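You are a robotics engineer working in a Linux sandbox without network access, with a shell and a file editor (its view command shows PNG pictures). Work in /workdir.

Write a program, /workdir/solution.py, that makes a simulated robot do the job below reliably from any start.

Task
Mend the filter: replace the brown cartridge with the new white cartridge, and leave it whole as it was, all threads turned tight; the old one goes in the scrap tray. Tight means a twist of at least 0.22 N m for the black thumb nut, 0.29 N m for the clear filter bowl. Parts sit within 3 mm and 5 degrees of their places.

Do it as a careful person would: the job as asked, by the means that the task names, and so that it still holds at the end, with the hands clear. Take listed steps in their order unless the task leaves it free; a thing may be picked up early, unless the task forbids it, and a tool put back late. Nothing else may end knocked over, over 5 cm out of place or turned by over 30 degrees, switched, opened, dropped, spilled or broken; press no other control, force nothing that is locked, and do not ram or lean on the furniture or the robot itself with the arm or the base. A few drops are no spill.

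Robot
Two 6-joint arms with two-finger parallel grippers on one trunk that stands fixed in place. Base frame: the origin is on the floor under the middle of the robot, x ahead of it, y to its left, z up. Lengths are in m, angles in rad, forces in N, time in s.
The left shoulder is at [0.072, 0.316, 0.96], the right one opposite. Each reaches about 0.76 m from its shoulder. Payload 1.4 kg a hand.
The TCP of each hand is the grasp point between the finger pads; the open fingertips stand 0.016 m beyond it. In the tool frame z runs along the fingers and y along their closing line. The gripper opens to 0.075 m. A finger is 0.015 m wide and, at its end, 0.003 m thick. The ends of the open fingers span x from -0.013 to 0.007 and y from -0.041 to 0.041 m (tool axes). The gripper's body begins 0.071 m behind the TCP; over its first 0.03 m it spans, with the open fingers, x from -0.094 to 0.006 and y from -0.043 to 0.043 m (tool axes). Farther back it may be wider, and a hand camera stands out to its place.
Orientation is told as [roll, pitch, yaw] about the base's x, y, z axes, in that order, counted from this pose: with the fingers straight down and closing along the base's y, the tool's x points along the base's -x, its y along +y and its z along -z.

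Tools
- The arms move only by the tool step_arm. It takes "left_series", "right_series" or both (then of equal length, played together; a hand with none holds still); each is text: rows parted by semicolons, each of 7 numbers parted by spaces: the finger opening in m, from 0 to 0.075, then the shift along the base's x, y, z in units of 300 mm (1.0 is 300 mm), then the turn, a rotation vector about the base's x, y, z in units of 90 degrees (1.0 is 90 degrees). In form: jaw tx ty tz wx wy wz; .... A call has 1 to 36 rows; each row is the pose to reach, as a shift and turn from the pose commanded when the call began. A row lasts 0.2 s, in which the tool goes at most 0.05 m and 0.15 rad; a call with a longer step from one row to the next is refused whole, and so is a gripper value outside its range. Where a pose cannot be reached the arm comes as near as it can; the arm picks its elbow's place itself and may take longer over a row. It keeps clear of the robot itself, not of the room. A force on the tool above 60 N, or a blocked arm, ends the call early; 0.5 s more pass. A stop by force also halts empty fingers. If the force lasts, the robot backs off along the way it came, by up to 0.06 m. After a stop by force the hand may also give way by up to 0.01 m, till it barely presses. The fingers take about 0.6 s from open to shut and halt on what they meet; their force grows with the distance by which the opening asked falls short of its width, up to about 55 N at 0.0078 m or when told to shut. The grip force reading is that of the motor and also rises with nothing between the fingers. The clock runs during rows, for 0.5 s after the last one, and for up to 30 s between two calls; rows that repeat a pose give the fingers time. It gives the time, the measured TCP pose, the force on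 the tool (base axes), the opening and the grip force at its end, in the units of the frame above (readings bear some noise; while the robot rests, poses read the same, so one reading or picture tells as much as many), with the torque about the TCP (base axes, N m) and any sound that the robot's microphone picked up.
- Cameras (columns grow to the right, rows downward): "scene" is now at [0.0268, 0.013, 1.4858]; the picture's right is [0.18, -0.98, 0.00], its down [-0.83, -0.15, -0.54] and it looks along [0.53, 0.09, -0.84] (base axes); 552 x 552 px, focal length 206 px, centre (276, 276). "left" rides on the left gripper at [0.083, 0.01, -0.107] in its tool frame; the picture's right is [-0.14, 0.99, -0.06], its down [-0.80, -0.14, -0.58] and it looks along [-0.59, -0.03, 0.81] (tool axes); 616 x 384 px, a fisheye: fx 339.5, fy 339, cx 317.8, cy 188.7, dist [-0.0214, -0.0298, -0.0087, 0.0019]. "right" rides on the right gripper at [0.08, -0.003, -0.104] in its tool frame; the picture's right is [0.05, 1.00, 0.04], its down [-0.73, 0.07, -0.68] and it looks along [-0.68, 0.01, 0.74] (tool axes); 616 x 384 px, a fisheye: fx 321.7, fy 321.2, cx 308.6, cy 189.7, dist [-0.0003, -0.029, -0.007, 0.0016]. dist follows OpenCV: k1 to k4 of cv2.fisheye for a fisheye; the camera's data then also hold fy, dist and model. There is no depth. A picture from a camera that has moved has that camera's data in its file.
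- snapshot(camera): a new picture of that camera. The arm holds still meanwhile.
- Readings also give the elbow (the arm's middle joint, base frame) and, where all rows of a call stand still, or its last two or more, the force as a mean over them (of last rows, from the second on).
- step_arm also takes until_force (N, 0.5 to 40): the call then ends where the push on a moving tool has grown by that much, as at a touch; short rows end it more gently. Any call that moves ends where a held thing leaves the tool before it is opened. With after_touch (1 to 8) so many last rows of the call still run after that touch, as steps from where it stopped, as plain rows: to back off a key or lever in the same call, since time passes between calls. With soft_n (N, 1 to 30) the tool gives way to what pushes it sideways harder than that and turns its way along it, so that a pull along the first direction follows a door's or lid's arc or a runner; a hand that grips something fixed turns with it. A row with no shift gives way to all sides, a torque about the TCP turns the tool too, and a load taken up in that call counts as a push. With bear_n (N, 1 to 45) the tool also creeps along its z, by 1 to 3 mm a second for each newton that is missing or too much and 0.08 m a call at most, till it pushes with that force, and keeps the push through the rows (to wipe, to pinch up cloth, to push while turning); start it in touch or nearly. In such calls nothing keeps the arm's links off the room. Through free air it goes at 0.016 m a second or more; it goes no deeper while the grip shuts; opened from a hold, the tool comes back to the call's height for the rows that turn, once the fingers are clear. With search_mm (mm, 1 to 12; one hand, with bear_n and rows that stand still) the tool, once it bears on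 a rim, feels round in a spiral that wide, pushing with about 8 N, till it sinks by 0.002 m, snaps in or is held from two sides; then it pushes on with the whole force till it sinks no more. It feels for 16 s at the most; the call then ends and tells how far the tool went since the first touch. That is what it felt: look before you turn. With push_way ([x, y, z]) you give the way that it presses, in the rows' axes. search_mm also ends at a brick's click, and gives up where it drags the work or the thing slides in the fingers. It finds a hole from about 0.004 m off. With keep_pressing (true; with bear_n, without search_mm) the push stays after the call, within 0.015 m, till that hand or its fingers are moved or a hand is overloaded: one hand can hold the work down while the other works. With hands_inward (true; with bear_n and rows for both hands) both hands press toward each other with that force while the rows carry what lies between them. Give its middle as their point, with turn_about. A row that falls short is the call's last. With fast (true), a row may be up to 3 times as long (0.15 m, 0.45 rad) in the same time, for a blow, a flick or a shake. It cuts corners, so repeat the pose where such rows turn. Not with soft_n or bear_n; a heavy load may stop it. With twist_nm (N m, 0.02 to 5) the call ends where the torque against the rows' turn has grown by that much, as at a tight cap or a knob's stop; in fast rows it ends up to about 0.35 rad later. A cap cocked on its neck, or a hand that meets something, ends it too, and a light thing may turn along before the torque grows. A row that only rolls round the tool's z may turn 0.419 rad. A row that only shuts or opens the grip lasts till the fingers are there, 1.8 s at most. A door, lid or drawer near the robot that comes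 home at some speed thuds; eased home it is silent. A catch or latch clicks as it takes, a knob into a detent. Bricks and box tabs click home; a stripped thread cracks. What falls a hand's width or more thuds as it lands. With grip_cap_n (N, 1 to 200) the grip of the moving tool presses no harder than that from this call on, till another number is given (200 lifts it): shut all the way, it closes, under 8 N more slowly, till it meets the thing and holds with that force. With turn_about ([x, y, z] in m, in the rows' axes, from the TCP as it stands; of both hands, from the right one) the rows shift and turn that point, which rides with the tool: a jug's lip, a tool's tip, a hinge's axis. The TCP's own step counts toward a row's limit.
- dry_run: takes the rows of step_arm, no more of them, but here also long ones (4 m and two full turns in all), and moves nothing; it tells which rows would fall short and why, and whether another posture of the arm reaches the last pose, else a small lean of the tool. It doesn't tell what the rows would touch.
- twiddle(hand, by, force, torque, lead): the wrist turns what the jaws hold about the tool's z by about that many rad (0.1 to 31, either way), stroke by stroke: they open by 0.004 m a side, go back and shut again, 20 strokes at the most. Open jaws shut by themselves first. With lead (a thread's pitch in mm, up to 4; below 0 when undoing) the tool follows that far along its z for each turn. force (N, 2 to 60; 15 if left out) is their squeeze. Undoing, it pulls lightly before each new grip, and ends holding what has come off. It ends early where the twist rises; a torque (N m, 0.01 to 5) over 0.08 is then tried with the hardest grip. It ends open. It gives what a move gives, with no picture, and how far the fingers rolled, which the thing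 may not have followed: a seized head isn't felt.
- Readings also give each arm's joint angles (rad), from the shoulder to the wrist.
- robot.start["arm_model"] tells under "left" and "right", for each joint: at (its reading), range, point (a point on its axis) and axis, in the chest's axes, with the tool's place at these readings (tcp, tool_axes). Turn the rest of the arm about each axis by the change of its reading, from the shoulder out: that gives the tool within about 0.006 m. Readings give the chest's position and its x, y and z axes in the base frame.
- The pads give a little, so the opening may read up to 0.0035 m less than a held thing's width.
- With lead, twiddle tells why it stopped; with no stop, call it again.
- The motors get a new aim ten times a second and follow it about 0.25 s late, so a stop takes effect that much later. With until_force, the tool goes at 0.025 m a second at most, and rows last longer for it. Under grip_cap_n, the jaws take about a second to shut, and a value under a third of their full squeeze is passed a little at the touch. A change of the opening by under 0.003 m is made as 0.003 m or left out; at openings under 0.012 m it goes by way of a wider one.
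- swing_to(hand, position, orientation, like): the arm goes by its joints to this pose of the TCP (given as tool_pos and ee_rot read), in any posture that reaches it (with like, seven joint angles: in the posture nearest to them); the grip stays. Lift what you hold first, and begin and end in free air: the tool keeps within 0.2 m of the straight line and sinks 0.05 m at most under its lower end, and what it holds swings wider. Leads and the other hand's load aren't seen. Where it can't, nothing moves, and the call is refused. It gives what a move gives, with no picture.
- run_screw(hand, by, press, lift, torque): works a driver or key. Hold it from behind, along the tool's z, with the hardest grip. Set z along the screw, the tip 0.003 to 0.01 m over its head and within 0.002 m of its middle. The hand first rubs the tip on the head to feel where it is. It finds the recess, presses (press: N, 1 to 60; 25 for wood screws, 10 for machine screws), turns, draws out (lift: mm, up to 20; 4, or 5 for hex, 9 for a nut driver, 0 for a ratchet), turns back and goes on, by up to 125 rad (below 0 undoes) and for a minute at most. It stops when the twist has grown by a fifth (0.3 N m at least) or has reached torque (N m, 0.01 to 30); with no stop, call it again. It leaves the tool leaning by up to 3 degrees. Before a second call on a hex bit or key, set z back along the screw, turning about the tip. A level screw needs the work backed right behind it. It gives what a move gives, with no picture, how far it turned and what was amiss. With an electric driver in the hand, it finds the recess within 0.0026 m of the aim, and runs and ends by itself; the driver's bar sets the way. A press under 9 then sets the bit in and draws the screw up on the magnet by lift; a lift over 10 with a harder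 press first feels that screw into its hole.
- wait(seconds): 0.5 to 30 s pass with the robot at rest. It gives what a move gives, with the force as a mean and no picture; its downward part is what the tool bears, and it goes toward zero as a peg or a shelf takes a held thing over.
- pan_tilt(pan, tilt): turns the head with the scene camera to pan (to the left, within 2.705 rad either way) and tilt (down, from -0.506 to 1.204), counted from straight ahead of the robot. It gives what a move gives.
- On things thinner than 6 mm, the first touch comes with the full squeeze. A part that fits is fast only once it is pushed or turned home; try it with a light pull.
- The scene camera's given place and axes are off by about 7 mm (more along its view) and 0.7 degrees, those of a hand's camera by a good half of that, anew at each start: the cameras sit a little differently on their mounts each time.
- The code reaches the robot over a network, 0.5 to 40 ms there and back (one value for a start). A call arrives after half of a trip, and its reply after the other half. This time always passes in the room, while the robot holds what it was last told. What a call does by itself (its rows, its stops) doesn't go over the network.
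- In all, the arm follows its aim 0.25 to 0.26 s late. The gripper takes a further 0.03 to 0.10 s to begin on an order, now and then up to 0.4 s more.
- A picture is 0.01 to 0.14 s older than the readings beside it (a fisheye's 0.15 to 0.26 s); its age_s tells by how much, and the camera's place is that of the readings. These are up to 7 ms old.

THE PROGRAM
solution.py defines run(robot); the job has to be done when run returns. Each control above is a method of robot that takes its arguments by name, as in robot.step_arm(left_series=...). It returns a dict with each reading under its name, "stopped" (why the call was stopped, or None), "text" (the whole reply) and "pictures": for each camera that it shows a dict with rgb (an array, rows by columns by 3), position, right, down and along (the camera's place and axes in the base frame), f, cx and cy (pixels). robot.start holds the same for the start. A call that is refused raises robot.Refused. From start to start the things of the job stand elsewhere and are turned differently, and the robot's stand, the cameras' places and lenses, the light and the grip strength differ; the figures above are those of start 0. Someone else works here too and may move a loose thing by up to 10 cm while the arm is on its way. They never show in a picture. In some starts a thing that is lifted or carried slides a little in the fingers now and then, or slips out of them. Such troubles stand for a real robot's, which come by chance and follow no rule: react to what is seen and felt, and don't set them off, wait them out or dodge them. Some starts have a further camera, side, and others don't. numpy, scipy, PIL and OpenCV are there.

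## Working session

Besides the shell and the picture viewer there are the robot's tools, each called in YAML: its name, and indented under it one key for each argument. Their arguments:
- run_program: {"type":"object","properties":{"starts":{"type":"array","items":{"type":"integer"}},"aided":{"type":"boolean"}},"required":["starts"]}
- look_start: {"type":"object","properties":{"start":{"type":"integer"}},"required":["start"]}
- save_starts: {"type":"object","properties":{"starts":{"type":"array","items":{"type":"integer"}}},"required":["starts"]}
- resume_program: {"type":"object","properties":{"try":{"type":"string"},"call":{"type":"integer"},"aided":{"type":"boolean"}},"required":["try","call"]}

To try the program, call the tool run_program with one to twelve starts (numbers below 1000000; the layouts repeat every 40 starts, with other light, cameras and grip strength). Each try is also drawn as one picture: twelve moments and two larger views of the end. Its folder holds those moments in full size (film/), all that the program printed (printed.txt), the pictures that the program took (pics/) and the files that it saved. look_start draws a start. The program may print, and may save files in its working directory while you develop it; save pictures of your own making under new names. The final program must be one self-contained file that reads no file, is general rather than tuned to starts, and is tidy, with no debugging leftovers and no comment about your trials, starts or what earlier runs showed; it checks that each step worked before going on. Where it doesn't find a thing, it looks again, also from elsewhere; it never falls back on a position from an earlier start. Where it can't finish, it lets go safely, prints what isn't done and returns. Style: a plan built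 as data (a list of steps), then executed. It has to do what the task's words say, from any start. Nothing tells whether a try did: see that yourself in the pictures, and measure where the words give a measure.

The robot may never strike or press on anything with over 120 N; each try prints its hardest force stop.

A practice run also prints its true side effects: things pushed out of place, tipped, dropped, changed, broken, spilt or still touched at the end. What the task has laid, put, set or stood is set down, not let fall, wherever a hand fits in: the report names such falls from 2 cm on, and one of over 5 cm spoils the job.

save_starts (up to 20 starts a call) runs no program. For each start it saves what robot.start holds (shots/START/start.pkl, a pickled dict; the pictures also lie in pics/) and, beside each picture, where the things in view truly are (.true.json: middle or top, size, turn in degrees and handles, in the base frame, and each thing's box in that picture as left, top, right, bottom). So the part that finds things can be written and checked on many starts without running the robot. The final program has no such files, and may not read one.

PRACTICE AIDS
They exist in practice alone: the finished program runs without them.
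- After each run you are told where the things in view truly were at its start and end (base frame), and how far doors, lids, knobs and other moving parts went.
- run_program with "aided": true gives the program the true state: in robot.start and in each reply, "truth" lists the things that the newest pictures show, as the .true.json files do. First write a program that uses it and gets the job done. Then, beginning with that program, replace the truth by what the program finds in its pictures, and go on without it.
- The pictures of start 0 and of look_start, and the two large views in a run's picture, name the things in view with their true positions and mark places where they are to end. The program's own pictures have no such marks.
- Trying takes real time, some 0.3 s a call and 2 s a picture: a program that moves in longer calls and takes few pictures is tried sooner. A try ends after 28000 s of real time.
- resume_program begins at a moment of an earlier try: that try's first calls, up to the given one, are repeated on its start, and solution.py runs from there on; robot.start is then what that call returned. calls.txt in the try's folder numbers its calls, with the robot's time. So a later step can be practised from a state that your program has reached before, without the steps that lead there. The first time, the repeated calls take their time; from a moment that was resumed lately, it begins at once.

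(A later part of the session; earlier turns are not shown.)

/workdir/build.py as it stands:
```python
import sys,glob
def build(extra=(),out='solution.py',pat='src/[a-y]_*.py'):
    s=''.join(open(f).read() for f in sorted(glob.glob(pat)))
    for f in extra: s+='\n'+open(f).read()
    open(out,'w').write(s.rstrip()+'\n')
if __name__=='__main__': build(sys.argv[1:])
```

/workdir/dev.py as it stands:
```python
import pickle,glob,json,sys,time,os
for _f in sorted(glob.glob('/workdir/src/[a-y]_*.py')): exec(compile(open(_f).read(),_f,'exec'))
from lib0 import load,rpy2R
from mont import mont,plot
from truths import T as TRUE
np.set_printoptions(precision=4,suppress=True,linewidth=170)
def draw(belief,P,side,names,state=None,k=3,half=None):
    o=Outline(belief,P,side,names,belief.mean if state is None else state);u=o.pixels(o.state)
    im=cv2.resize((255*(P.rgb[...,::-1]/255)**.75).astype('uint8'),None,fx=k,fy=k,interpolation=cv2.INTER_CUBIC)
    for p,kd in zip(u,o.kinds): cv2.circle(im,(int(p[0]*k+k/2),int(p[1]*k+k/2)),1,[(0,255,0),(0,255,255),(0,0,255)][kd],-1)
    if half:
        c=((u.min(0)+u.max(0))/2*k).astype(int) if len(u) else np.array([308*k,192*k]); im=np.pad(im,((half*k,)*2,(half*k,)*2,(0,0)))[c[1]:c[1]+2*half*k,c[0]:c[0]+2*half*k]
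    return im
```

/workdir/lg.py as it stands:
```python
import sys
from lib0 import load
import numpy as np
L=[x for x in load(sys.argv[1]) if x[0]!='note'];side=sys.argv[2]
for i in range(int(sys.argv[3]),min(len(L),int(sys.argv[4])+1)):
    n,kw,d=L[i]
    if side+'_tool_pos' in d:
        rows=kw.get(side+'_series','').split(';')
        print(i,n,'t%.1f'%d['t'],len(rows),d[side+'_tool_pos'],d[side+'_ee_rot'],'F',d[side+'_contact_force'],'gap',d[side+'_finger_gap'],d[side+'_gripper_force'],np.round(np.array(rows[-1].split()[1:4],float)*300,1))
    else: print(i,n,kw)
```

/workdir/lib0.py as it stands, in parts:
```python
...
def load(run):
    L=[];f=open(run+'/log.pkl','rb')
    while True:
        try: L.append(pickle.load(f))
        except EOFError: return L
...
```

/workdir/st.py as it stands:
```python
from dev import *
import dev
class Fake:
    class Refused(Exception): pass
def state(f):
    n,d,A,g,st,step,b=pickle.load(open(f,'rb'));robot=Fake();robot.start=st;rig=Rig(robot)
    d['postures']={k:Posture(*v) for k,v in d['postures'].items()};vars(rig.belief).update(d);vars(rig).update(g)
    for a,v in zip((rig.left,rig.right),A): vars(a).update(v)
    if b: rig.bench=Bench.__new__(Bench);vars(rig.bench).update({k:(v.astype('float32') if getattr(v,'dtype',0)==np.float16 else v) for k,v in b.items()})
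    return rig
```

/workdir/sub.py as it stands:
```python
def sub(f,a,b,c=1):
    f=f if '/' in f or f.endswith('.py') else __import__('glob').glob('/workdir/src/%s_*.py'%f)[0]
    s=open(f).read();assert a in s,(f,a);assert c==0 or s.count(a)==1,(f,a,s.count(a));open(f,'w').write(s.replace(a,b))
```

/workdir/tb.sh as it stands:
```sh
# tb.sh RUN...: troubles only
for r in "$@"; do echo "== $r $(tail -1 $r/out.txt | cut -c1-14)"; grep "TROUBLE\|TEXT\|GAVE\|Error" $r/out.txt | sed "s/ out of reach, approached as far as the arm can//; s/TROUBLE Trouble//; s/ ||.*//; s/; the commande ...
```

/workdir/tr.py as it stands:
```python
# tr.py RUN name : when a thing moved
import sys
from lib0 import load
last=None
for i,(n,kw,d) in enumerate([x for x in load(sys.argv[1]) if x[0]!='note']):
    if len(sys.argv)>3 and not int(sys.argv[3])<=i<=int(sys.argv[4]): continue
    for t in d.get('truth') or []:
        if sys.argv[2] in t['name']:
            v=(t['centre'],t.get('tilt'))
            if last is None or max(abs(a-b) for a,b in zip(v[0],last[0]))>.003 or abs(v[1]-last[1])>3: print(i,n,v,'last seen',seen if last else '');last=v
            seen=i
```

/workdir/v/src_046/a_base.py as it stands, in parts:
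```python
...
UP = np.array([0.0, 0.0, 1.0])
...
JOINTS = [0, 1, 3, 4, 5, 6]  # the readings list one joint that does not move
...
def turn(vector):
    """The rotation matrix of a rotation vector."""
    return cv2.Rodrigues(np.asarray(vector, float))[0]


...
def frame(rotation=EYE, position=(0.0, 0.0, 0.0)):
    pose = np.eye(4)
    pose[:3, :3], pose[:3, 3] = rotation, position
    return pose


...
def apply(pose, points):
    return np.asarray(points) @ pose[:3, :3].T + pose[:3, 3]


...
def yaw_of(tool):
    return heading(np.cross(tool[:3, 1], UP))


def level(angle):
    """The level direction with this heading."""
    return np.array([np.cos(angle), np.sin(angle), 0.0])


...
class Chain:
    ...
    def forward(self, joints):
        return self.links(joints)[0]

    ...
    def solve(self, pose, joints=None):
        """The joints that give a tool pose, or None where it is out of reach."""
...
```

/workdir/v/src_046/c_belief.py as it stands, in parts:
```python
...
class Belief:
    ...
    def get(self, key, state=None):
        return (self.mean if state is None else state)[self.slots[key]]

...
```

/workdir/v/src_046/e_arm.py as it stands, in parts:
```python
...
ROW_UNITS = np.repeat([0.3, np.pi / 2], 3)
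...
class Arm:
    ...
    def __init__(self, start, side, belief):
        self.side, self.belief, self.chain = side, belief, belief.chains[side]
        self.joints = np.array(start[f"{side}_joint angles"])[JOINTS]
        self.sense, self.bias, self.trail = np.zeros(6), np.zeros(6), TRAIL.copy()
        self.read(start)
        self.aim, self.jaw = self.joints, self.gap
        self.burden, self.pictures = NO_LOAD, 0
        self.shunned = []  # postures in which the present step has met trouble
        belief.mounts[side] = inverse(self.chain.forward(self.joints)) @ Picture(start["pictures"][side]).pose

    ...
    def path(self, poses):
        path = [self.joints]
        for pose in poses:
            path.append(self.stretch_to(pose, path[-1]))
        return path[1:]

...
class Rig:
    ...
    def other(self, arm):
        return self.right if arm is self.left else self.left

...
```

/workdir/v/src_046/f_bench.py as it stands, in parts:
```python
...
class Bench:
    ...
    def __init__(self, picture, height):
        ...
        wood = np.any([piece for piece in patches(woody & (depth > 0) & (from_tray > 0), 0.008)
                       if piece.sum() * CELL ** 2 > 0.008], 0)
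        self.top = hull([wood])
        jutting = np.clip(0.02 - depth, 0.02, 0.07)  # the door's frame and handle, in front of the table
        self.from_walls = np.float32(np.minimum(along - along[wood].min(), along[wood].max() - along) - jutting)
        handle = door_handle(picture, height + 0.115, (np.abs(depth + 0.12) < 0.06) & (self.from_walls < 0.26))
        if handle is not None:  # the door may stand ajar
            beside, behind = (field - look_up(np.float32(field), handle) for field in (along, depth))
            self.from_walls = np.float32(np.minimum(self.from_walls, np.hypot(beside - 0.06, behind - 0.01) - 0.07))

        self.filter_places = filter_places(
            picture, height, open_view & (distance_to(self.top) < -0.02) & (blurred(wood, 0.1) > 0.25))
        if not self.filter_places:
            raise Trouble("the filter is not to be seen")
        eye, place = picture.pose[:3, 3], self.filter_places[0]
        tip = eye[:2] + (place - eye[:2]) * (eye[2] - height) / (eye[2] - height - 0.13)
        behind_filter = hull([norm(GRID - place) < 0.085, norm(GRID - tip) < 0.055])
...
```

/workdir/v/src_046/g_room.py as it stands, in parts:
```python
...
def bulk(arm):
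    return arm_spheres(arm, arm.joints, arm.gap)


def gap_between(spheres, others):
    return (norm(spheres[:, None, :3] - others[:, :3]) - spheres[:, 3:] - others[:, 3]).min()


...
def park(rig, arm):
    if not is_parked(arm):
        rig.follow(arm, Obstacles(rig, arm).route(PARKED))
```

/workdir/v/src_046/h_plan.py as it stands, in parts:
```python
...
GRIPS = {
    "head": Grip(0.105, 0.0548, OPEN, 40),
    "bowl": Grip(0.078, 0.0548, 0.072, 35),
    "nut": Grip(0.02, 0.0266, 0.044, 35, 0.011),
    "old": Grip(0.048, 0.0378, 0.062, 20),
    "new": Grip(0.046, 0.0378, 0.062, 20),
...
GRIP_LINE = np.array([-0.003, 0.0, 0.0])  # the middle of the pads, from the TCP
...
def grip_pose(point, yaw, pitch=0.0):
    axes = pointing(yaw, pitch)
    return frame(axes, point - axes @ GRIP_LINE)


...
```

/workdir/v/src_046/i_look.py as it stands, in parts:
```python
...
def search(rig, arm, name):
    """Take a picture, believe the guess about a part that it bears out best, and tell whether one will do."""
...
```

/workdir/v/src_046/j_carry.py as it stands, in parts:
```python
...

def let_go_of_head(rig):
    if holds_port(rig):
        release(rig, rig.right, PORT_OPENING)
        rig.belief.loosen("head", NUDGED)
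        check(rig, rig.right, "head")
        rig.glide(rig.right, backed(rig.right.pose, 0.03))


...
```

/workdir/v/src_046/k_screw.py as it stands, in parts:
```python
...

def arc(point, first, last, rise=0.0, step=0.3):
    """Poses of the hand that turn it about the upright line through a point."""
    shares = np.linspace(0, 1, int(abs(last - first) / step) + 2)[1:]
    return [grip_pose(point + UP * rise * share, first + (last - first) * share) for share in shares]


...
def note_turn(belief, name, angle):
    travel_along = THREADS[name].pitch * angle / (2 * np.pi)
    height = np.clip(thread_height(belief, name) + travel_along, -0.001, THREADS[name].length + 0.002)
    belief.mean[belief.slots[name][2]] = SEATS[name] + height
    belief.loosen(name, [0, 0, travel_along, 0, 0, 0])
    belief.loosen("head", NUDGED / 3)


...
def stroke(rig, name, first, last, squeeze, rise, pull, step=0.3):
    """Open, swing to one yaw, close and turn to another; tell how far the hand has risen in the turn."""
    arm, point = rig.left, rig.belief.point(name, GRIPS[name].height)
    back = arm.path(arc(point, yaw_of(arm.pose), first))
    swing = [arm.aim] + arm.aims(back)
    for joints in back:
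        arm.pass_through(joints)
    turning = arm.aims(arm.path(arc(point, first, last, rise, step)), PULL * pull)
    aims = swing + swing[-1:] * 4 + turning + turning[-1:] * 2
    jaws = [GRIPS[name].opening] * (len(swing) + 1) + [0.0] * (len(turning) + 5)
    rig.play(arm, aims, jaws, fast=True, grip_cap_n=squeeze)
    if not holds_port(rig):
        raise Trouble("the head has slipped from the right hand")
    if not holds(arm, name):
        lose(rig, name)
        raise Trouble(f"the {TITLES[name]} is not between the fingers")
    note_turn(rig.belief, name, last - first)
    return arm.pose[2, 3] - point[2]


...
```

```bash
cd /workdir && grep -n "stroke" trace.py | head; sed -n "/wrap('stroke')/,/^@/p" trace.py | cut -c1-400; grep "stroke " runs/046_start121/out.txt | cut -c1-170 | sed -n '1,3p;12,20p'
```

```text
59:@wrap('stroke')
62:    P('  stroke %s %.2f>%.2f jaw %.1f gap %.1f rise %.1f lag6 %.0f Tz %.2f'%(name,first,last,jaw,L.gap*1e3,r*1e3,(L.aim-L.joints)[5]*1e3,rig.reply['left_torque'][2]),'gf',rig.reply['left_gripper_force'],'off',mm((apply(L.pose,GRIP_LINE)-rig.belief.point('head'))[:2]),'R',mm(offset(R0,rig.right.pose)),mm([rig.right.gap]));return r
@wrap('stroke')
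def _(g,rig,name,first,last,jaw,*a):
    R0=rig.right.pose;r=g(rig,name,first,last,jaw,*a);L=rig.left
    P('  stroke %s %.2f>%.2f jaw %.1f gap %.1f rise %.1f lag6 %.0f Tz %.2f'%(name,first,last,jaw,L.gap*1e3,r*1e3,(L.aim-L.joints)[5]*1e3,rig.reply['left_torque'][2]),'gf',rig.reply['left_gripper_force'],'off',mm((apply(L.pose,GRIP_LINE)-rig.belief.point('head'))[:2]),'R',mm(offset(R0,rig.right.pose)),mm([rig.right.gap]));return r
@wrap('locate_tray')
#72 t132   stroke bowl -0.09>1.23 jaw 200.0 gap 53.9 rise 0.6 lag6 36 Tz -0.11 gf 55.9 off [-4.5 1.8] R [ 0.4 0.0 -0.4 1.0 -0.5 -2.2] [24.3]
#74 t138   stroke bowl -0.09>1.23 jaw 12.0 gap 53.6 rise 3.0 lag6 27 Tz -0.09 gf 14.6 off [-3.1 -3.7] R [-0.2 -0.0 -0.2 -1.2 1.2 1.4] [24.1]
#75 t143   stroke bowl -0.09>1.23 jaw 12.0 gap 54.2 rise 1.9 lag6 25 Tz -0.10 gf 14.9 off [-2.8 -3.7] R [0.0 0.4 0.6 2.2 0.4 0.3] [24.1]
#157 t288   stroke nut -0.06>1.23 jaw 20.0 gap 25.2 rise 2.3 lag6 19 Tz -0.07 gf 17.3 off [-3.5 -5.3] R [-0.1 -0.1 -0.1 -0.1 0.2 -0.3] [24.1]
#158 t294   stroke nut -0.06>1.23 jaw 20.0 gap 24.8 rise 3.0 lag6 13 Tz -0.06 gf 16.3 off [-4.4 -6.2] R [-0.0 -0.0 0.1 -0.2 0.2 -0.4] [24.1]
#159 t299   stroke nut -0.06>1.23 jaw 20.0 gap 25.3 rise 2.1 lag6 20 Tz -0.11 gf 16.7 off [-4.3 -3.4] R [-0.1 0.0 -0.1 0.9 0.4 -0.4] [24.1]
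#161 t306   stroke nut -0.06>1.23 jaw 20.0 gap 24.3 rise 3.1 lag6 17 Tz -0.05 gf 16.0 off [-3.3 -7.2] R [-0.0 0.3 0.0 -1.9 -0.1 4.0] [24.1]
#162 t311   stroke nut -0.06>1.23 jaw 20.0 gap 24.8 rise 3.7 lag6 17 Tz -0.08 gf 16.0 off [-3.3 -7.0] R [-0.0 0.1 0.1 1.4 0.3 -1.0] [24.1]
#163 t317   stroke nut -0.06>1.23 jaw 20.0 gap 23.8 rise 4.4 lag6 17 Tz -0.06 gf 16.4 off [-3.8 -7.1] R [ 0.1 0.3 0.1 -0.2 -0.2 1.7] [24.1]
#167 t326   stroke nut -0.06>1.23 jaw 20.0 gap 24.8 rise 3.2 lag6 19 Tz -0.07 gf 16.2 off [-4.2 -5.2] R [-0.4 -0.3 -0.3 -1.3 1.5 -1.0] [24.1]
#169 t331   stroke nut -0.06>1.23 jaw 20.0 gap 24.8 rise 3.2 lag6 18 Tz -0.05 gf 16.9 off [-3.0 -6.9] R [-0.4 0.5 0.0 -0.3 -0.1 2.5] [24.1]
#170 t337   stroke nut -0.06>1.23 jaw 20.0 gap 24.8 rise 4.2 lag6 18 Tz -0.06 gf 16.8 off [-3.4 -6.2] R [-0.1 0.1 -0.0 1.0 0.5 -0.8] [24.1]
```

```bash
cd /workdir && cat > t29.py <<'E'
import re,glob,sys,numpy as np
pats=sys.argv[1:] or ['runs/04[1236]*']
out=[]
for f in sorted(sum([glob.glob(p+'/out.txt') for p in pats],[])):
    S={}
    for l in open(f):
        m=re.search(r'stroke (\w+) (\S+)>(\S+) jaw (\S+) gap (\S+).*off \[\s*(\S+)\s+(\S+)\]',l)
        if m:
            n=m[1];a,b,j,g,x,y=map(float,m.groups()[1:])
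            if abs(a-b)<.5: continue
            e=-(x*np.cos(b)+y*np.sin(b));s=-x*np.sin(b)+y*np.cos(b)
            S.setdefault((n,b>a),[]).append((e,s,g))
    out.append(f.split('/')[1].replace('_start','/')+' '+' '.join('%.0f,%.0f(%.1f)'%(*np.mean(v,0)[:2],np.ptp(np.array(v)[:,2])) if (v:=S.get(k)) else '-' for k in (('bowl',1),('nut',1),('nut',0),('bowl',0))))
for i in range(0,len(out),2): print(' | '.join(out[i:i+2]))
E
python t29.py
```

```text
041/100 -0,0(1.2) -1,-0(0.5) 2,-0(0.7) 3,0(0.3) | 041/101 0,-0(1.1) -0,-1(0.5) 2,0(0.7) 1,-0(1.0)
041/102 -0,-1(1.0) -2,-0(0.7) 3,-0(0.7) 3,-0(0.7) | 041/84 1,0(0.8) 1,-1(0.8) 2,-1(0.8) 1,-0(0.8)
041/92 1,-1(0.6) 0,-1(0.7) 2,0(0.8) 3,0(0.9) | 041/93 -1,-1(0.8) -1,-0(0.6) 1,0(0.8) 1,-0(0.8)
041/94 -2,-0(1.1) -1,-0(0.4) 3,-0(0.8) 4,-0(1.1) | 041/95 0,-1(1.2) -1,0(0.4) 2,1(0.7) 2,0(0.8)
041/96 0,0(0.6) -1,0(0.7) 2,0(0.6) 0,-0(0.8) | 041/97 0,-0(1.4) 0,-1(0.5) 1,-0(0.7) 2,-0(0.9)
041/98 -0,-0(1.3) -2,0(0.5) 2,0(0.9) 2,-0(1.3) | 041/99 1,-1(0.7) 1,-1(0.4) 1,0(0.7) 2,-1(1.0)
042/100 1,-0(1.2) 0,-0(0.7) 1,1(0.7) 2,-0(0.7) | 042/103 1,-1(0.9) -1,-1(0.6) 2,0(0.6) 3,0(0.9)
042/104 1,-0(1.2) -0,-0(1.1) - - | 042/105 -0,-1(1.1) -1,-0(0.9) 3,0(0.7) 2,-0(1.0)
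042/106 2,-0(1.1) 0,-0(0.8) 2,0(1.7) 1,-0(0.9) | 042/107 -1,0(0.4) -1,-0(0.8) -0,0(0.7) 1,-0(1.1)
042/108 1,-1(1.2) -0,-0(0.7) 2,0(0.6) 3,-0(0.9) | 042/109 -2,-0(1.0) -2,-0(0.5) -0,0(0.4) -0,-0(1.0)
042/110 -0,-1(0.8) -1,-1(0.3) 3,0(0.7) 2,-0(1.1) | 042/111 - - - -
042/112 1,-0(1.0) 1,-1(0.7) 3,0(1.0) 2,-0(1.3) | 042/113 -1,-1(1.6) -3,0(0.4) 2,0(0.8) 2,-0(0.8)
043/104 1,-1(1.2) 0,-0(1.1) 1,-0(0.4) 2,-1(0.8) | 043/111 -0,-0(0.9) -1,-1(0.5) 3,0(0.8) 3,-0(0.9)
043/114 1,-1(1.0) -1,0(0.6) 3,0(0.7) 4,0(1.0) | 043/115 -0,-0(0.9) -0,-0(0.6) 2,0(0.9) 3,0(0.9)
043/116 0,-0(0.8) -1,-0(0.5) 4,0(1.3) 3,0(0.8) | 043/117 -1,0(0.8) -2,-0(0.8) 5,1(0.6) 5,-0(0.8)
043/118 -0,-0(0.9) 0,-0(0.9) 1,0(0.9) 3,0(0.9) | 043/119 -0,-0(0.9) -2,-0(0.9) 2,-0(0.6) 0,-1(0.6)
043/41 1,0(0.8) 1,0(0.8) 2,0(0.8) -1,1(0.0) | 043/61 2,-1(1.1) -1,-0(0.5) 4,1(0.7) 3,-0(0.7)
043/64 0,0(1.0) -1,-1(0.5) 2,0(0.7) 2,-1(1.0) | 043/67 -2,0(0.7) -3,-0(0.8) 1,1(0.7) 1,0(1.1)
046/115 -1,-0(0.6) -1,-0(0.6) 2,0(0.6) 3,-0(0.9) | 046/119 0,-0(0.9) -1,-0(0.6) 0,-0(0.6) 0,-0(0.6)
046/121 4,1(0.6) 7,1(2.7) - - | 046/43 0,-1(0.9) -1,-0(0.5) 3,-0(1.0) 3,-0(0.7)
046/49 1,-0(0.5) -1,-0(0.8) 1,-0(0.5) 1,-0(0.5) | 046/55 0,0(0.9) -1,-1(0.7) 3,0(1.0) 3,-0(0.7)
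046/56 -0,0(0.9) -2,-0(0.5) 1,-0(0.5) 0,-1(0.7) | 046/59 -1,0(1.0) -0,-0(0.7) 3,0(0.7) 4,-0(1.0)
046/65 -0,-1(1.3) -0,-0(0.8) 2,0(0.8) 3,0(0.9) | 046/75 -0,-0(0.8) -1,-0(0.8) 4,-0(0.5) 3,-0(0.8)
```

```bash
cd /workdir && cat > e_.py <<'E'
from sub import sub
sub('f','behind - 0.01) - 0.07))','behind - 0.02) - 0.09))')
sub('k','''def arc(point, first, last, rise=0.0, step=0.3):
    """Poses of the hand that turn it about the upright line through a point."""
    shares = np.linspace(0, 1, int(abs(last - first) / step) + 2)[1:]
    return [grip_pose(point + UP * rise * share, first + (last - first) * share) for share in shares]
''','''def arc(point, shift, first, last, step=0.3):
    """Poses of the hand that turn it about the upright line through a point, which shifts meanwhile."""
    shares = np.linspace(0, 1, int(abs(last - first) / step) + 2)[1:]
    return [grip_pose(point + shift * share, first + (last - first) * share) for share in shares]
''')
sub('k','''    """Open, swing to one yaw, close and turn to another; tell how far the hand has risen in the turn."""
    arm, point = rig.left, rig.belief.point(name, GRIPS[name].height)
    back = arm.path(arc(point, yaw_of(arm.pose), first))
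''','''    """Open, swing to one yaw, close and turn to another; tell how far the hand has risen in the turn.

    Where the fingers turn out to be off the part's middle, the next stroke of that way makes up for it.
    """
    arm, point = rig.left, rig.belief.point(name, GRIPS[name].height)
    way = np.sign(round(last - first))
    aside = arm.off_middle[way] * level(first)
    back = arm.path(arc(point, aside, yaw_of(arm.pose), first))
''')
sub('k','arc(point, first, last, rise, step)','arc(point + aside, UP * rise - aside, first, last, step)')
sub('k','''    note_turn(rig.belief, name, last - first)
    return''','''    miss = (point - apply(arm.pose, GRIP_LINE)) @ level(last)
    arm.off_middle[way] = np.clip(arm.off_middle[way] + 0.4 * abs(way) * miss, -0.008, 0.008)
    note_turn(rig.belief, name, last - first)
    return''')
sub('e','''        self.shunned = []''','''        self.off_middle = {-1: 0.0, 0: 0.0, 1: 0.0}  # how far it misses a part in strokes that turn each way
        self.shunned = []''')
sub('j','''        let_go_of_head(rig)
        park(rig, rig.other(arm))
''','''        let_go_of_head(rig)
        if not arm.part and gap_between(bulk(rig.left), bulk(rig.right)) < 0.1:
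            park(rig, arm)
        park(rig, rig.other(arm))
''')
E
python e_.py; python build.py devlib.py trace.py; awk 'length>120{print FILENAME": "FNR}' src/*.py; grep -n "arc(" src/*.py trace.py
```

```text
src/k_screw.py:10:def arc(point, shift, first, last, step=0.3):
src/k_screw.py:68:    back = arm.path(arc(point, aside, yaw_of(arm.pose), first))
src/k_screw.py:72:    turning = arm.aims(arm.path(arc(point + aside, UP * rise - aside, first, last, step)), PULL * pull)
```

run_program:
  starts: [121,115,117,120,122,123,124,125]
  aided: true

```text
start 121: the program ran to its end; ended at 1277 s after 623 calls; force stops 0; side effects: none; picture: runs/047_start121/film.png
truly, at the start (base frame, m): brass filter head middle [0.449, 0.446, 0.791], turned -134.0 degrees; white cartridge middle [0.578, -0.141, 0.772], turned -168.0 degrees; black thumb nut middle [0.449, 0.446, 0.843], turned -134.0 degrees; clear filter bowl middle [0.449, 0.446, 0.818], turned 126.0 degrees; brown cartridge middle [0.449, 0.446, 0.808], turned -134.0 degrees; scrap tray top [0.524, 0.19, 0.739], turned -71.0 degrees; scrap tray middle [0.524, 0.19, 0.747], turned -71.0 degrees
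truly, at the end (base frame, m): brass filter head middle [0.45, 0.445, 0.791], turned -135.0 degrees; white cartridge middle [0.45, 0.444, 0.808], turned -65.0 degrees; black thumb nut middle [0.45, 0.445, 0.843], turned 145.0 degrees; clear filter bowl middle [0.45, 0.445, 0.816], turned -12.0 degrees; brown cartridge middle [0.517, 0.187, 0.768], turned -159.0 degrees; scrap tray top [0.524, 0.19, 0.739], turned -71.0 degrees

start 115: the program ran to its end; ended at 1024 s after 452 calls; force stops 0; side effects: none; picture: runs/047_start115/film.png
truly, at the start (base frame, m): brass filter head middle [0.393, 0.321, 0.791], turned -77.0 degrees; white cartridge middle [0.514, -0.208, 0.772], turned 140.0 degrees; black thumb nut middle [0.393, 0.321, 0.842], turned -77.0 degrees; clear filter bowl middle [0.393, 0.321, 0.816], turned 8.0 degrees; brown cartridge middle [0.393, 0.321, 0.807], turned -77.0 degrees; scrap tray top [0.443, 0.12, 0.74], turned -88.0 degrees; filter parts tray middle [0.565, -0.134, 0.743], turned -75.0 degrees; scrap tray middle [0.443, 0.12, 0.749], turned -88.0 degrees
truly, at the end (base frame, m): brass filter head middle [0.395, 0.32, 0.791], turned -78.0 degrees; white cartridge middle [0.395, 0.321, 0.807], turned 74.0 degrees; black thumb nut middle [0.395, 0.32, 0.842], turned -58.0 degrees; clear filter bowl middle [0.395, 0.32, 0.816], turned -50.0 degrees; brown cartridge middle [0.445, 0.114, 0.768], turned -10.0 degrees; scrap tray top [0.443, 0.12, 0.74], turned -88.0 degrees

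start 117: the program ran to its end; ended at 1086 s after 453 calls; force stops 0; side effects: none; picture: runs/047_start117/film.png
truly, at the start (base frame, m): brass filter head middle [0.483, 0.077, 0.787], turned -144.0 degrees; black thumb nut middle [0.483, 0.077, 0.839], turned 75.0 degrees; clear filter bowl middle [0.483, 0.077, 0.812], turned -144.0 degrees; brown cartridge middle [0.483, 0.077, 0.803], turned -144.0 degrees; scrap tray top [0.325, -0.161, 0.736], turned -91.0 degrees; scrap tray middle [0.325, -0.161, 0.745], turned -91.0 degrees; filter parts tray middle [0.247, -0.451, 0.739], turned -133.0 degrees; filter leaflet middle [0.623, -0.238, 0.865], turned -123.0 degrees
truly, at the end (base frame, m): brass filter head middle [0.483, 0.074, 0.787], turned -145.0 degrees; white cartridge middle [0.484, 0.074, 0.803], turned -103.0 degrees; black thumb nut middle [0.483, 0.074, 0.838], turned -30.0 degrees; clear filter bowl middle [0.483, 0.074, 0.812], turned -113.0 degrees; brown cartridge middle [0.327, -0.168, 0.764], turned -65.0 degrees; scrap tray top [0.325, -0.161, 0.736], turned -91.0 degrees; grey spacer middle [0.418, -0.646, 1.441], turned -126.0 degrees

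start 120: the program ran to its end; ended at 1042 s after 431 calls; force stops 0; side effects: none; picture: runs/047_start120/film.png
truly, at the start (base frame, m): brass filter head middle [0.416, 0.303, 0.798], turned -51.0 degrees; white cartridge middle [0.545, -0.204, 0.779], turned 4.0 degrees; black thumb nut middle [0.416, 0.303, 0.853], turned 0.0 degrees; clear filter bowl middle [0.416, 0.303, 0.824], turned -51.0 degrees; brown cartridge middle [0.416, 0.303, 0.815], turned -51.0 degrees; scrap tray top [0.473, 0.138, 0.744], turned 73.0 degrees; scrap tray middle [0.473, 0.138, 0.752], turned 73.0 degrees; filter leaflet middle [0.682, 0.356, 0.87], turned -70.0 degrees
truly, at the end (base frame, m): brass filter head middle [0.419, 0.302, 0.798], turned -51.0 degrees; white cartridge middle [0.419, 0.302, 0.815], turned 23.0 degrees; black thumb nut middle [0.419, 0.302, 0.852], turned 17.0 degrees; clear filter bowl middle [0.419, 0.302, 0.824], turned -1.0 degrees; brown cartridge middle [0.468, 0.136, 0.773], turned -2.0 degrees; scrap tray top [0.473, 0.138, 0.744], turned 73.0 degrees

start 122: the program ran to its end; ended at 931 s after 409 calls; force stops 0; side effects: none; picture: runs/047_start122/film.png
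truly, at the start (base frame, m): brass filter head middle [0.439, 0.271, 0.793], turned -68.0 degrees; white cartridge middle [0.406, -0.378, 0.775], turned 13.0 degrees; black thumb nut middle [0.439, 0.271, 0.846], turned 111.0 degrees; clear filter bowl middle [0.439, 0.271, 0.82], turned -140.0 degrees; brown cartridge middle [0.439, 0.271, 0.809], turned -68.0 degrees; scrap tray top [0.43, 0.042, 0.741], turned -95.0 degrees; scrap tray middle [0.43, 0.042, 0.75], turned -95.0 degrees; filter leaflet middle [0.687, 0.194, 0.867], turned -90.0 degrees; filter parts tray middle [0.511, -0.315, 0.744], turned -89.0 degrees
truly, at the end (base frame, m): brass filter head middle [0.44, 0.27, 0.793], turned -68.0 degrees; white cartridge middle [0.44, 0.271, 0.809], turned 1.0 degrees; black thumb nut middle [0.44, 0.27, 0.844], turned -12.0 degrees; clear filter bowl middle [0.44, 0.27, 0.817], turned 26.0 degrees; brown cartridge middle [0.43, 0.036, 0.769], turned -44.0 degrees; scrap tray top [0.43, 0.042, 0.741], turned -95.0 degrees

start 123: the program ran to its end; ended at 1009 s after 412 calls; force stops 0; side effects: none; picture: runs/047_start123/film.png
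truly, at the start (base frame, m): brass filter head middle [0.442, 0.244, 0.797], turned -109.0 degrees; white cartridge middle [0.444, -0.353, 0.778], turned -122.0 degrees; black thumb nut middle [0.442, 0.244, 0.849], turned -109.0 degrees; clear filter bowl middle [0.442, 0.244, 0.822], turned -109.0 degrees; brown cartridge middle [0.442, 0.244, 0.813], turned -109.0 degrees; scrap tray top [0.513, -0.007, 0.744], turned -38.0 degrees; scrap tray middle [0.513, -0.007, 0.753], turned -38.0 degrees
truly, at the end (base frame, m): brass filter head middle [0.443, 0.245, 0.797], turned -108.0 degrees; white cartridge middle [0.444, 0.245, 0.813], turned 77.0 degrees; black thumb nut middle [0.443, 0.245, 0.849], turned 41.0 degrees; clear filter bowl middle [0.443, 0.245, 0.822], turned -91.0 degrees; brown cartridge middle [0.508, -0.01, 0.773], turned -44.0 degrees; scrap tray top [0.513, -0.007, 0.744], turned -38.0 degrees

start 124: the program ran to its end; ended at 938 s after 420 calls; force stops 0; side effects: none; picture: runs/047_start124/film.png
truly, at the start (base frame, m): brass filter head middle [0.536, 0.267, 0.791], turned -118.0 degrees; white cartridge middle [0.57, -0.282, 0.773], turned 60.0 degrees; black thumb nut middle [0.536, 0.267, 0.843], turned -160.0 degrees; clear filter bowl middle [0.536, 0.267, 0.817], turned 46.0 degrees; brown cartridge middle [0.536, 0.267, 0.807], turned -118.0 degrees; scrap tray top [0.516, 0.068, 0.74], turned -73.0 degrees; scrap tray middle [0.516, 0.068, 0.749], turned -73.0 degrees; filter parts tray middle [0.577, -0.208, 0.743], turned -71.0 degrees
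truly, at the end (base frame, m): brass filter head middle [0.537, 0.267, 0.791], turned -118.0 degrees; white cartridge middle [0.537, 0.267, 0.807], turned 157.0 degrees; black thumb nut middle [0.537, 0.267, 0.842], turned -72.0 degrees; clear filter bowl middle [0.537, 0.267, 0.816], turned -8.0 degrees; brown cartridge middle [0.517, 0.069, 0.768], turned 35.0 degrees; scrap tray top [0.516, 0.068, 0.74], turned -73.0 degrees

start 125: the program ran to its end; ended at 969 s after 414 calls; force stops 0; side effects: none; picture: runs/047_start125/film.png
truly, at the start (base frame, m): brass filter head middle [0.483, 0.111, 0.803], turned -86.0 degrees; white cartridge middle [0.277, -0.363, 0.783], turned 13.0 degrees; black thumb nut middle [0.483, 0.111, 0.86], turned -113.0 degrees; clear filter bowl middle [0.483, 0.111, 0.831], turned 150.0 degrees; brown cartridge middle [0.483, 0.111, 0.82], turned -86.0 degrees; scrap tray top [0.439, -0.124, 0.749], turned 127.0 degrees; scrap tray middle [0.439, -0.124, 0.757], turned 127.0 degrees; filter parts tray middle [0.309, -0.375, 0.751], turned -131.0 degrees; filter leaflet middle [0.713, -0.202, 0.88], turned -129.0 degrees
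truly, at the end (base frame, m): brass filter head middle [0.482, 0.111, 0.803], turned -86.0 degrees; white cartridge middle [0.482, 0.112, 0.82], turned 53.0 degrees; black thumb nut middle [0.482, 0.111, 0.858], turned -160.0 degrees; clear filter bowl middle [0.482, 0.111, 0.83], turned -79.0 degrees; brown cartridge middle [0.439, -0.122, 0.779], turned -35.0 degrees; scrap tray top [0.439, -0.124, 0.749], turned 127.0 degrees; short yellow arm middle [0.353, -0.683, 1.472], turned -129.0 degrees; right sock tree tray middle [0.461, -0.701, 1.44], turned -129.0 degrees
```

```bash
cd /workdir; cp -r src v/src_047; ./tb.sh runs/047* | grep -v "from this posture" | cut -c1-200; python t29.py 'runs/047*'
```

```text
== runs/047_start115 real time 1858
== runs/047_start117 real time 2037
#201 t534   TEXT None ["right hand: row 1 (row 1: the arm would meet the robot's body; short by 0.003 m and 0.017 rad)"]
#203 t535   TEXT None ["right hand: row 1 (row 1: the arm would meet the robot's body; short by 0.005 m and 0.017 rad)"]
#204 t536 ('the right arm has fallen short') send<send<play<follow<glide<reach<lift<take<shift_part<take_for_fitting<fit_cartridge
== runs/047_start120 real time 1978
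== runs/047_start121 real time 2267
#80 t135 ("something is in the left hand's way") reach<straddle<unscrew<take_off
#451 t828 ('the thumb nut has not caught its thread') start_thread<screw_on
== runs/047_start122 real time 1625
#224 t490 ('the thumb nut is not where it should be') check<seen_grip<straddle<take<take_for_fitting<start_thread<screw_on
== runs/047_start123 real time 1778
== runs/047_start124 real time 1477
#222 t478 ('the white cartridge is not where it should be') check<seen_grip<straddle<take<take_for_fitting<fit_cartridge
== runs/047_start125 real time 1703
047/115 -0,-0(0.9) 0,-0(0.6) 0,0(0.6) 0,0(0.9) | 047/117 -0,-0(0.8) -0,-0(1.1) 0,0(0.6) 0,0(0.8)
047/120 -0,-0(1.6) -0,0(1.0) -0,0(0.7) 1,-0(0.9) | 047/121 3,1(0.6) 1,0(0.7) 0,0(0.6) 1,0(1.0)
047/122 -0,-0(0.8) -0,-0(0.4) 0,0(0.7) -0,-0(0.8) | 047/123 0,-0(0.8) 0,-0(0.5) 0,-0(0.7) 0,-1(0.8)
047/124 -0,-0(0.9) -0,0(0.6) 0,0(0.6) -0,-0(0.9) | 047/125 3,1(1.2) 0,1(0.6) 0,-1(1.9) -0,-0(1.0)
```

```bash
cd /workdir && cat > t30.py <<'E'
from st import *
from lib0 import load
run,a,b_=sys.argv[1],int(sys.argv[2]),int(sys.argv[3])
L=[x for x in load(run) if x[0]!='note']
rig=state(run+'/s0.pkl');arm=rig.left;aim=arm.aim.copy();pose=arm.chain.forward(aim);prev=arm.joints
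for i,(n,kw,d) in enumerate(L):
    if 'left_series' in kw:
        v=np.array(kw['left_series'].split(';')[-1].split(),float)[1:]*ROW_UNITS
        pose=frame(turn(v[3:])@pose[:3,:3],pose[:3,3]+v[:3]);j=np.array(d['left_joint angles'])[JOINTS];aim=arm.chain.solve(pose,j)
        if a<=i<=b_ and aim is not None: print(i,'moved',np.round(1e3*(j-prev)).astype(int),'lag',np.round(1e3*(aim-j)).astype(int))
        prev=j
E
python t30.py runs/046_start121 100 109; python t30.py runs/046_start121 140 150; python t30.py runs/047_start121 70 80
```

```text
100 moved [ 812   16 -219  157   -7 -397] lag [ -3  17 -28  20   1 -14]
102 moved [-11  10 -38 -10   0  -5] lag [ -8  38 -41  -5  -3 -15]
104 moved [  0  84  45 -65   0   0] lag [ -3  39 -53   9  -1  -2]
106 moved [  0  19 -50  28   0   0] lag [ -8  28 -19  13  -2  -3]
107 moved [ 0 14 12 -2  0  0] lag [-4 15 14 -7 -2 -3]
108 moved [-1 -7 10 -5  0  0] lag [ -3 -37   7  -4  -2  -3]
109 moved [  0   0 -80  28   0  -2] lag [ -3 -39  45 -20  -2  -1]
140 moved [  0 -24  44   0   0   0] lag [  1 -18 -12  54  -2  -3]
142 moved [  0  68  61 -61   0  -1] lag [  1  -1  52 -34   0  -4]
143 moved [-2 -3  7 -7  0  0] lag [  3 -52  50 -30   0  -4]
145 moved [ 0 -7 11 -9  0 -7] lag [  1 -44  30 -20  -1 -10]
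146 moved [  0   0  28 -17   0   1] lag [  1 -19   4  -5  -1   4]
147 moved [  0 -27  -9  21   0   0] lag [  1 -17 -34  16  -1   4]
148 moved [  0   6 -16  -9   0   0] lag [  1  32 -22 -14  -1   4]
149 moved [ 0  3  2 -7  0  0] lag [ 1 33 -2 -8 -1  4]
150 moved [0 0 0 2 0 0] lag [  1  37 -24  30  -1   4]
70 moved [  562  1751 -1073   857     0   537] lag [  4  44 -64  41  -5  14]
72 moved [ -5  49 -98  -1 -10  -5] lag [ -2  41 -44  38 -12 -11]
74 moved [   0   43  119 -115    0   -9] lag [  0  15  27 -24  -1  -7]
76 moved [  0 -28  51 -23   0   4] lag [ -6 -22  -3 -12  -2  -1]
77 moved [ 0  0 -2  7  0  0] lag [ -6   5 -43  20  -2  -1]
78 moved [  0   2 -38  -5   0  -2] lag [ -2   3  -9 -11  -2   1]
79 moved [ 0  0 48  3  0  0] lag [ -7   4 -15  22  -1   1]
80 moved [  0  -2 -94  18   0   0] lag [ -3 -19  41 -13  -1   1]
```

```bash
cd /workdir && python tr.py runs/043_start41 white 186 200 | cut -c1-90; python tr.py runs/043_start41 bowl 386 400 | cut -c1-90; python lg.py runs/043_start41 right 189 191 | cut -c1-100;  python lg.py runs/043_start41 left 388 390 | cut -c1-100; python lg.py runs/042_start111 left 23 25 | cut -c1-130; grep -h -c "left the tool" runs/0[34]*/out.txt | tr '\n' ' '
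```

```text
186 step_arm ([0.578, -0.141, 0.772], 0) last seen 
189 step_arm ([0.579, -0.139, 0.788], 1) last seen 188
191 step_arm ([0.541, -0.064, 0.764], 0) last seen 190
199 step_arm ([0.513, 0.018, 0.764], 0) last seen 198
386 step_arm ([0.373, 0.138, 0.784], 0) last seen 
387 step_arm ([0.378, 0.136, 0.803], 1) last seen 386
388 step_arm ([0.373, 0.138, 0.8], 1) last seen 387
390 step_arm ([0.384, 0.134, 0.784], 0) last seen 389
189 step_arm t474.1 5 [0.5829, -0.1398, 0.8065] [0.045, -0.314, 0.284] F [1.8, 0.6, -3.6] gap 0.0372
190 snapshot {'camera': 'right'}
191 step_arm t477.1 10 [0.4901, -0.0147, 0.8717] [0.04, -0.291, 0.36] F [1.6, 0.7, -0.1] gap 0.0064 
388 step_arm t876.2 4 [0.3683, 0.1281, 0.8252] [-0.04, -0.019, 0.154] F [7.8, -3.3, -2.5] gap 0.054 
389 snapshot {'camera': 'left'}
390 step_arm t879.7 19 [0.3774, 0.1055, 0.8769] [-0.044, 0.01, 0.394] F [-0.8, 1.1, -0.3] gap 0.0192
23 step_arm t46.5 5 [0.1892, 0.5077, 0.8634] [-0.007, 0.012, 0.422] F [0.2, -0.8, -8.4] gap 0.0522 38.8 [ 5.9  6.5 35.7]
24 snapshot {'camera': 'left'}
25 step_arm t50.2 36 [0.274, 0.4385, 0.9183] [-0.005, 0.001, 0.552] F [0.2, 0.5, -0.1] gap 0.0075 0.1 [ 107.3 -525.2   23.2]
3 0 3 6 0 0 0 0 0 0 0 0 0 0 0 3 0 0 0 0 0 0 0 0 0 0 0 0 0 0 0 0 0 0 3 2 4 4 4 4 2 2 2 2 4 2 12 7 4 2 7 2 4 9 0 0 3 0 0 0 0 0 0 0 3 0 0 0 0 0 0 0 0 0 3 0 0 0 0 0 0 0 0 0 0 6 0 0 0 0 0 0 0 0 0 0 0 0 0 0 0 0 0 0 0 0 0 
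```

```bash
cd /workdir && sed -n 75,184p src/c_belief.py | grep -v '^$' | sed -n 1,200p | grep -A9 "def upright\|def middle\|def name_ports\|def mark_home\|def has_home" | head -60; grep -A6 "^def spun" src/a_base.py
```

```text
    def middle(self, name):
        return self.point(name, length(name) / 2)
    def upright(self, name):
        return self.pose(name)[2, 2] > UPRIGHT
    def borne_by(self, parent):
        """All the parts that hang on a parent, also by way of others."""
        children = [name for name in SHAPES if self.parents.get(name, "head") == parent]
        return [name for child in children for name in (child, *self.borne_by(child))]
    def lineage(self, name):
        """The slots on which a pose depends."""
        if name in self.chains:
            return {(name, error) for error in ARM_ERRORS}
--
    def mark_home(self):
        """Keep where the filter stands, so that it shares in all that is learnt later."""
        change = np.eye(len(self.mean))
        change[self.slots["home"]] = change[self.slots["head"]]
        self.mean, self.cov = change @ self.mean, change @ self.cov @ change.T
    def name_ports(self, yaw):
        """The two ports are alike, so the head's x may be taken along whichever is nearer to a yaw."""
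        half_turns = np.round((yaw - self.get("head")[5]) / np.pi)
        self.mean[[self.slots["head"][5], self.slots["home"][5]]] += np.pi * half_turns
    @property
    def has_home(self):
        return self.get("home")[:2].any()
    @property
    def home(self):
        return self.pose("table") @ seat(self.get("home"))
    def posterior(self, state, slopes, errors, weights):
        """Mean and covariance, given measurements that were linearised at state."""
        weighted = slopes.T * weights
        cov = np.linalg.solve(np.eye(len(state)) + self.cov @ weighted @ slopes, self.cov)
        return self.mean + cov @ weighted @ (errors + slopes @ (state - self.mean)), (cov + cov.T) / 2
def spun(pose, centre, angle, axis=UP):
    """The pose turned about a line through centre."""
    rotation = turn(axis * angle)
    return frame(rotation, centre - rotation @ centre) @ pose


def pointing(yaw, pitch=0.0):
```

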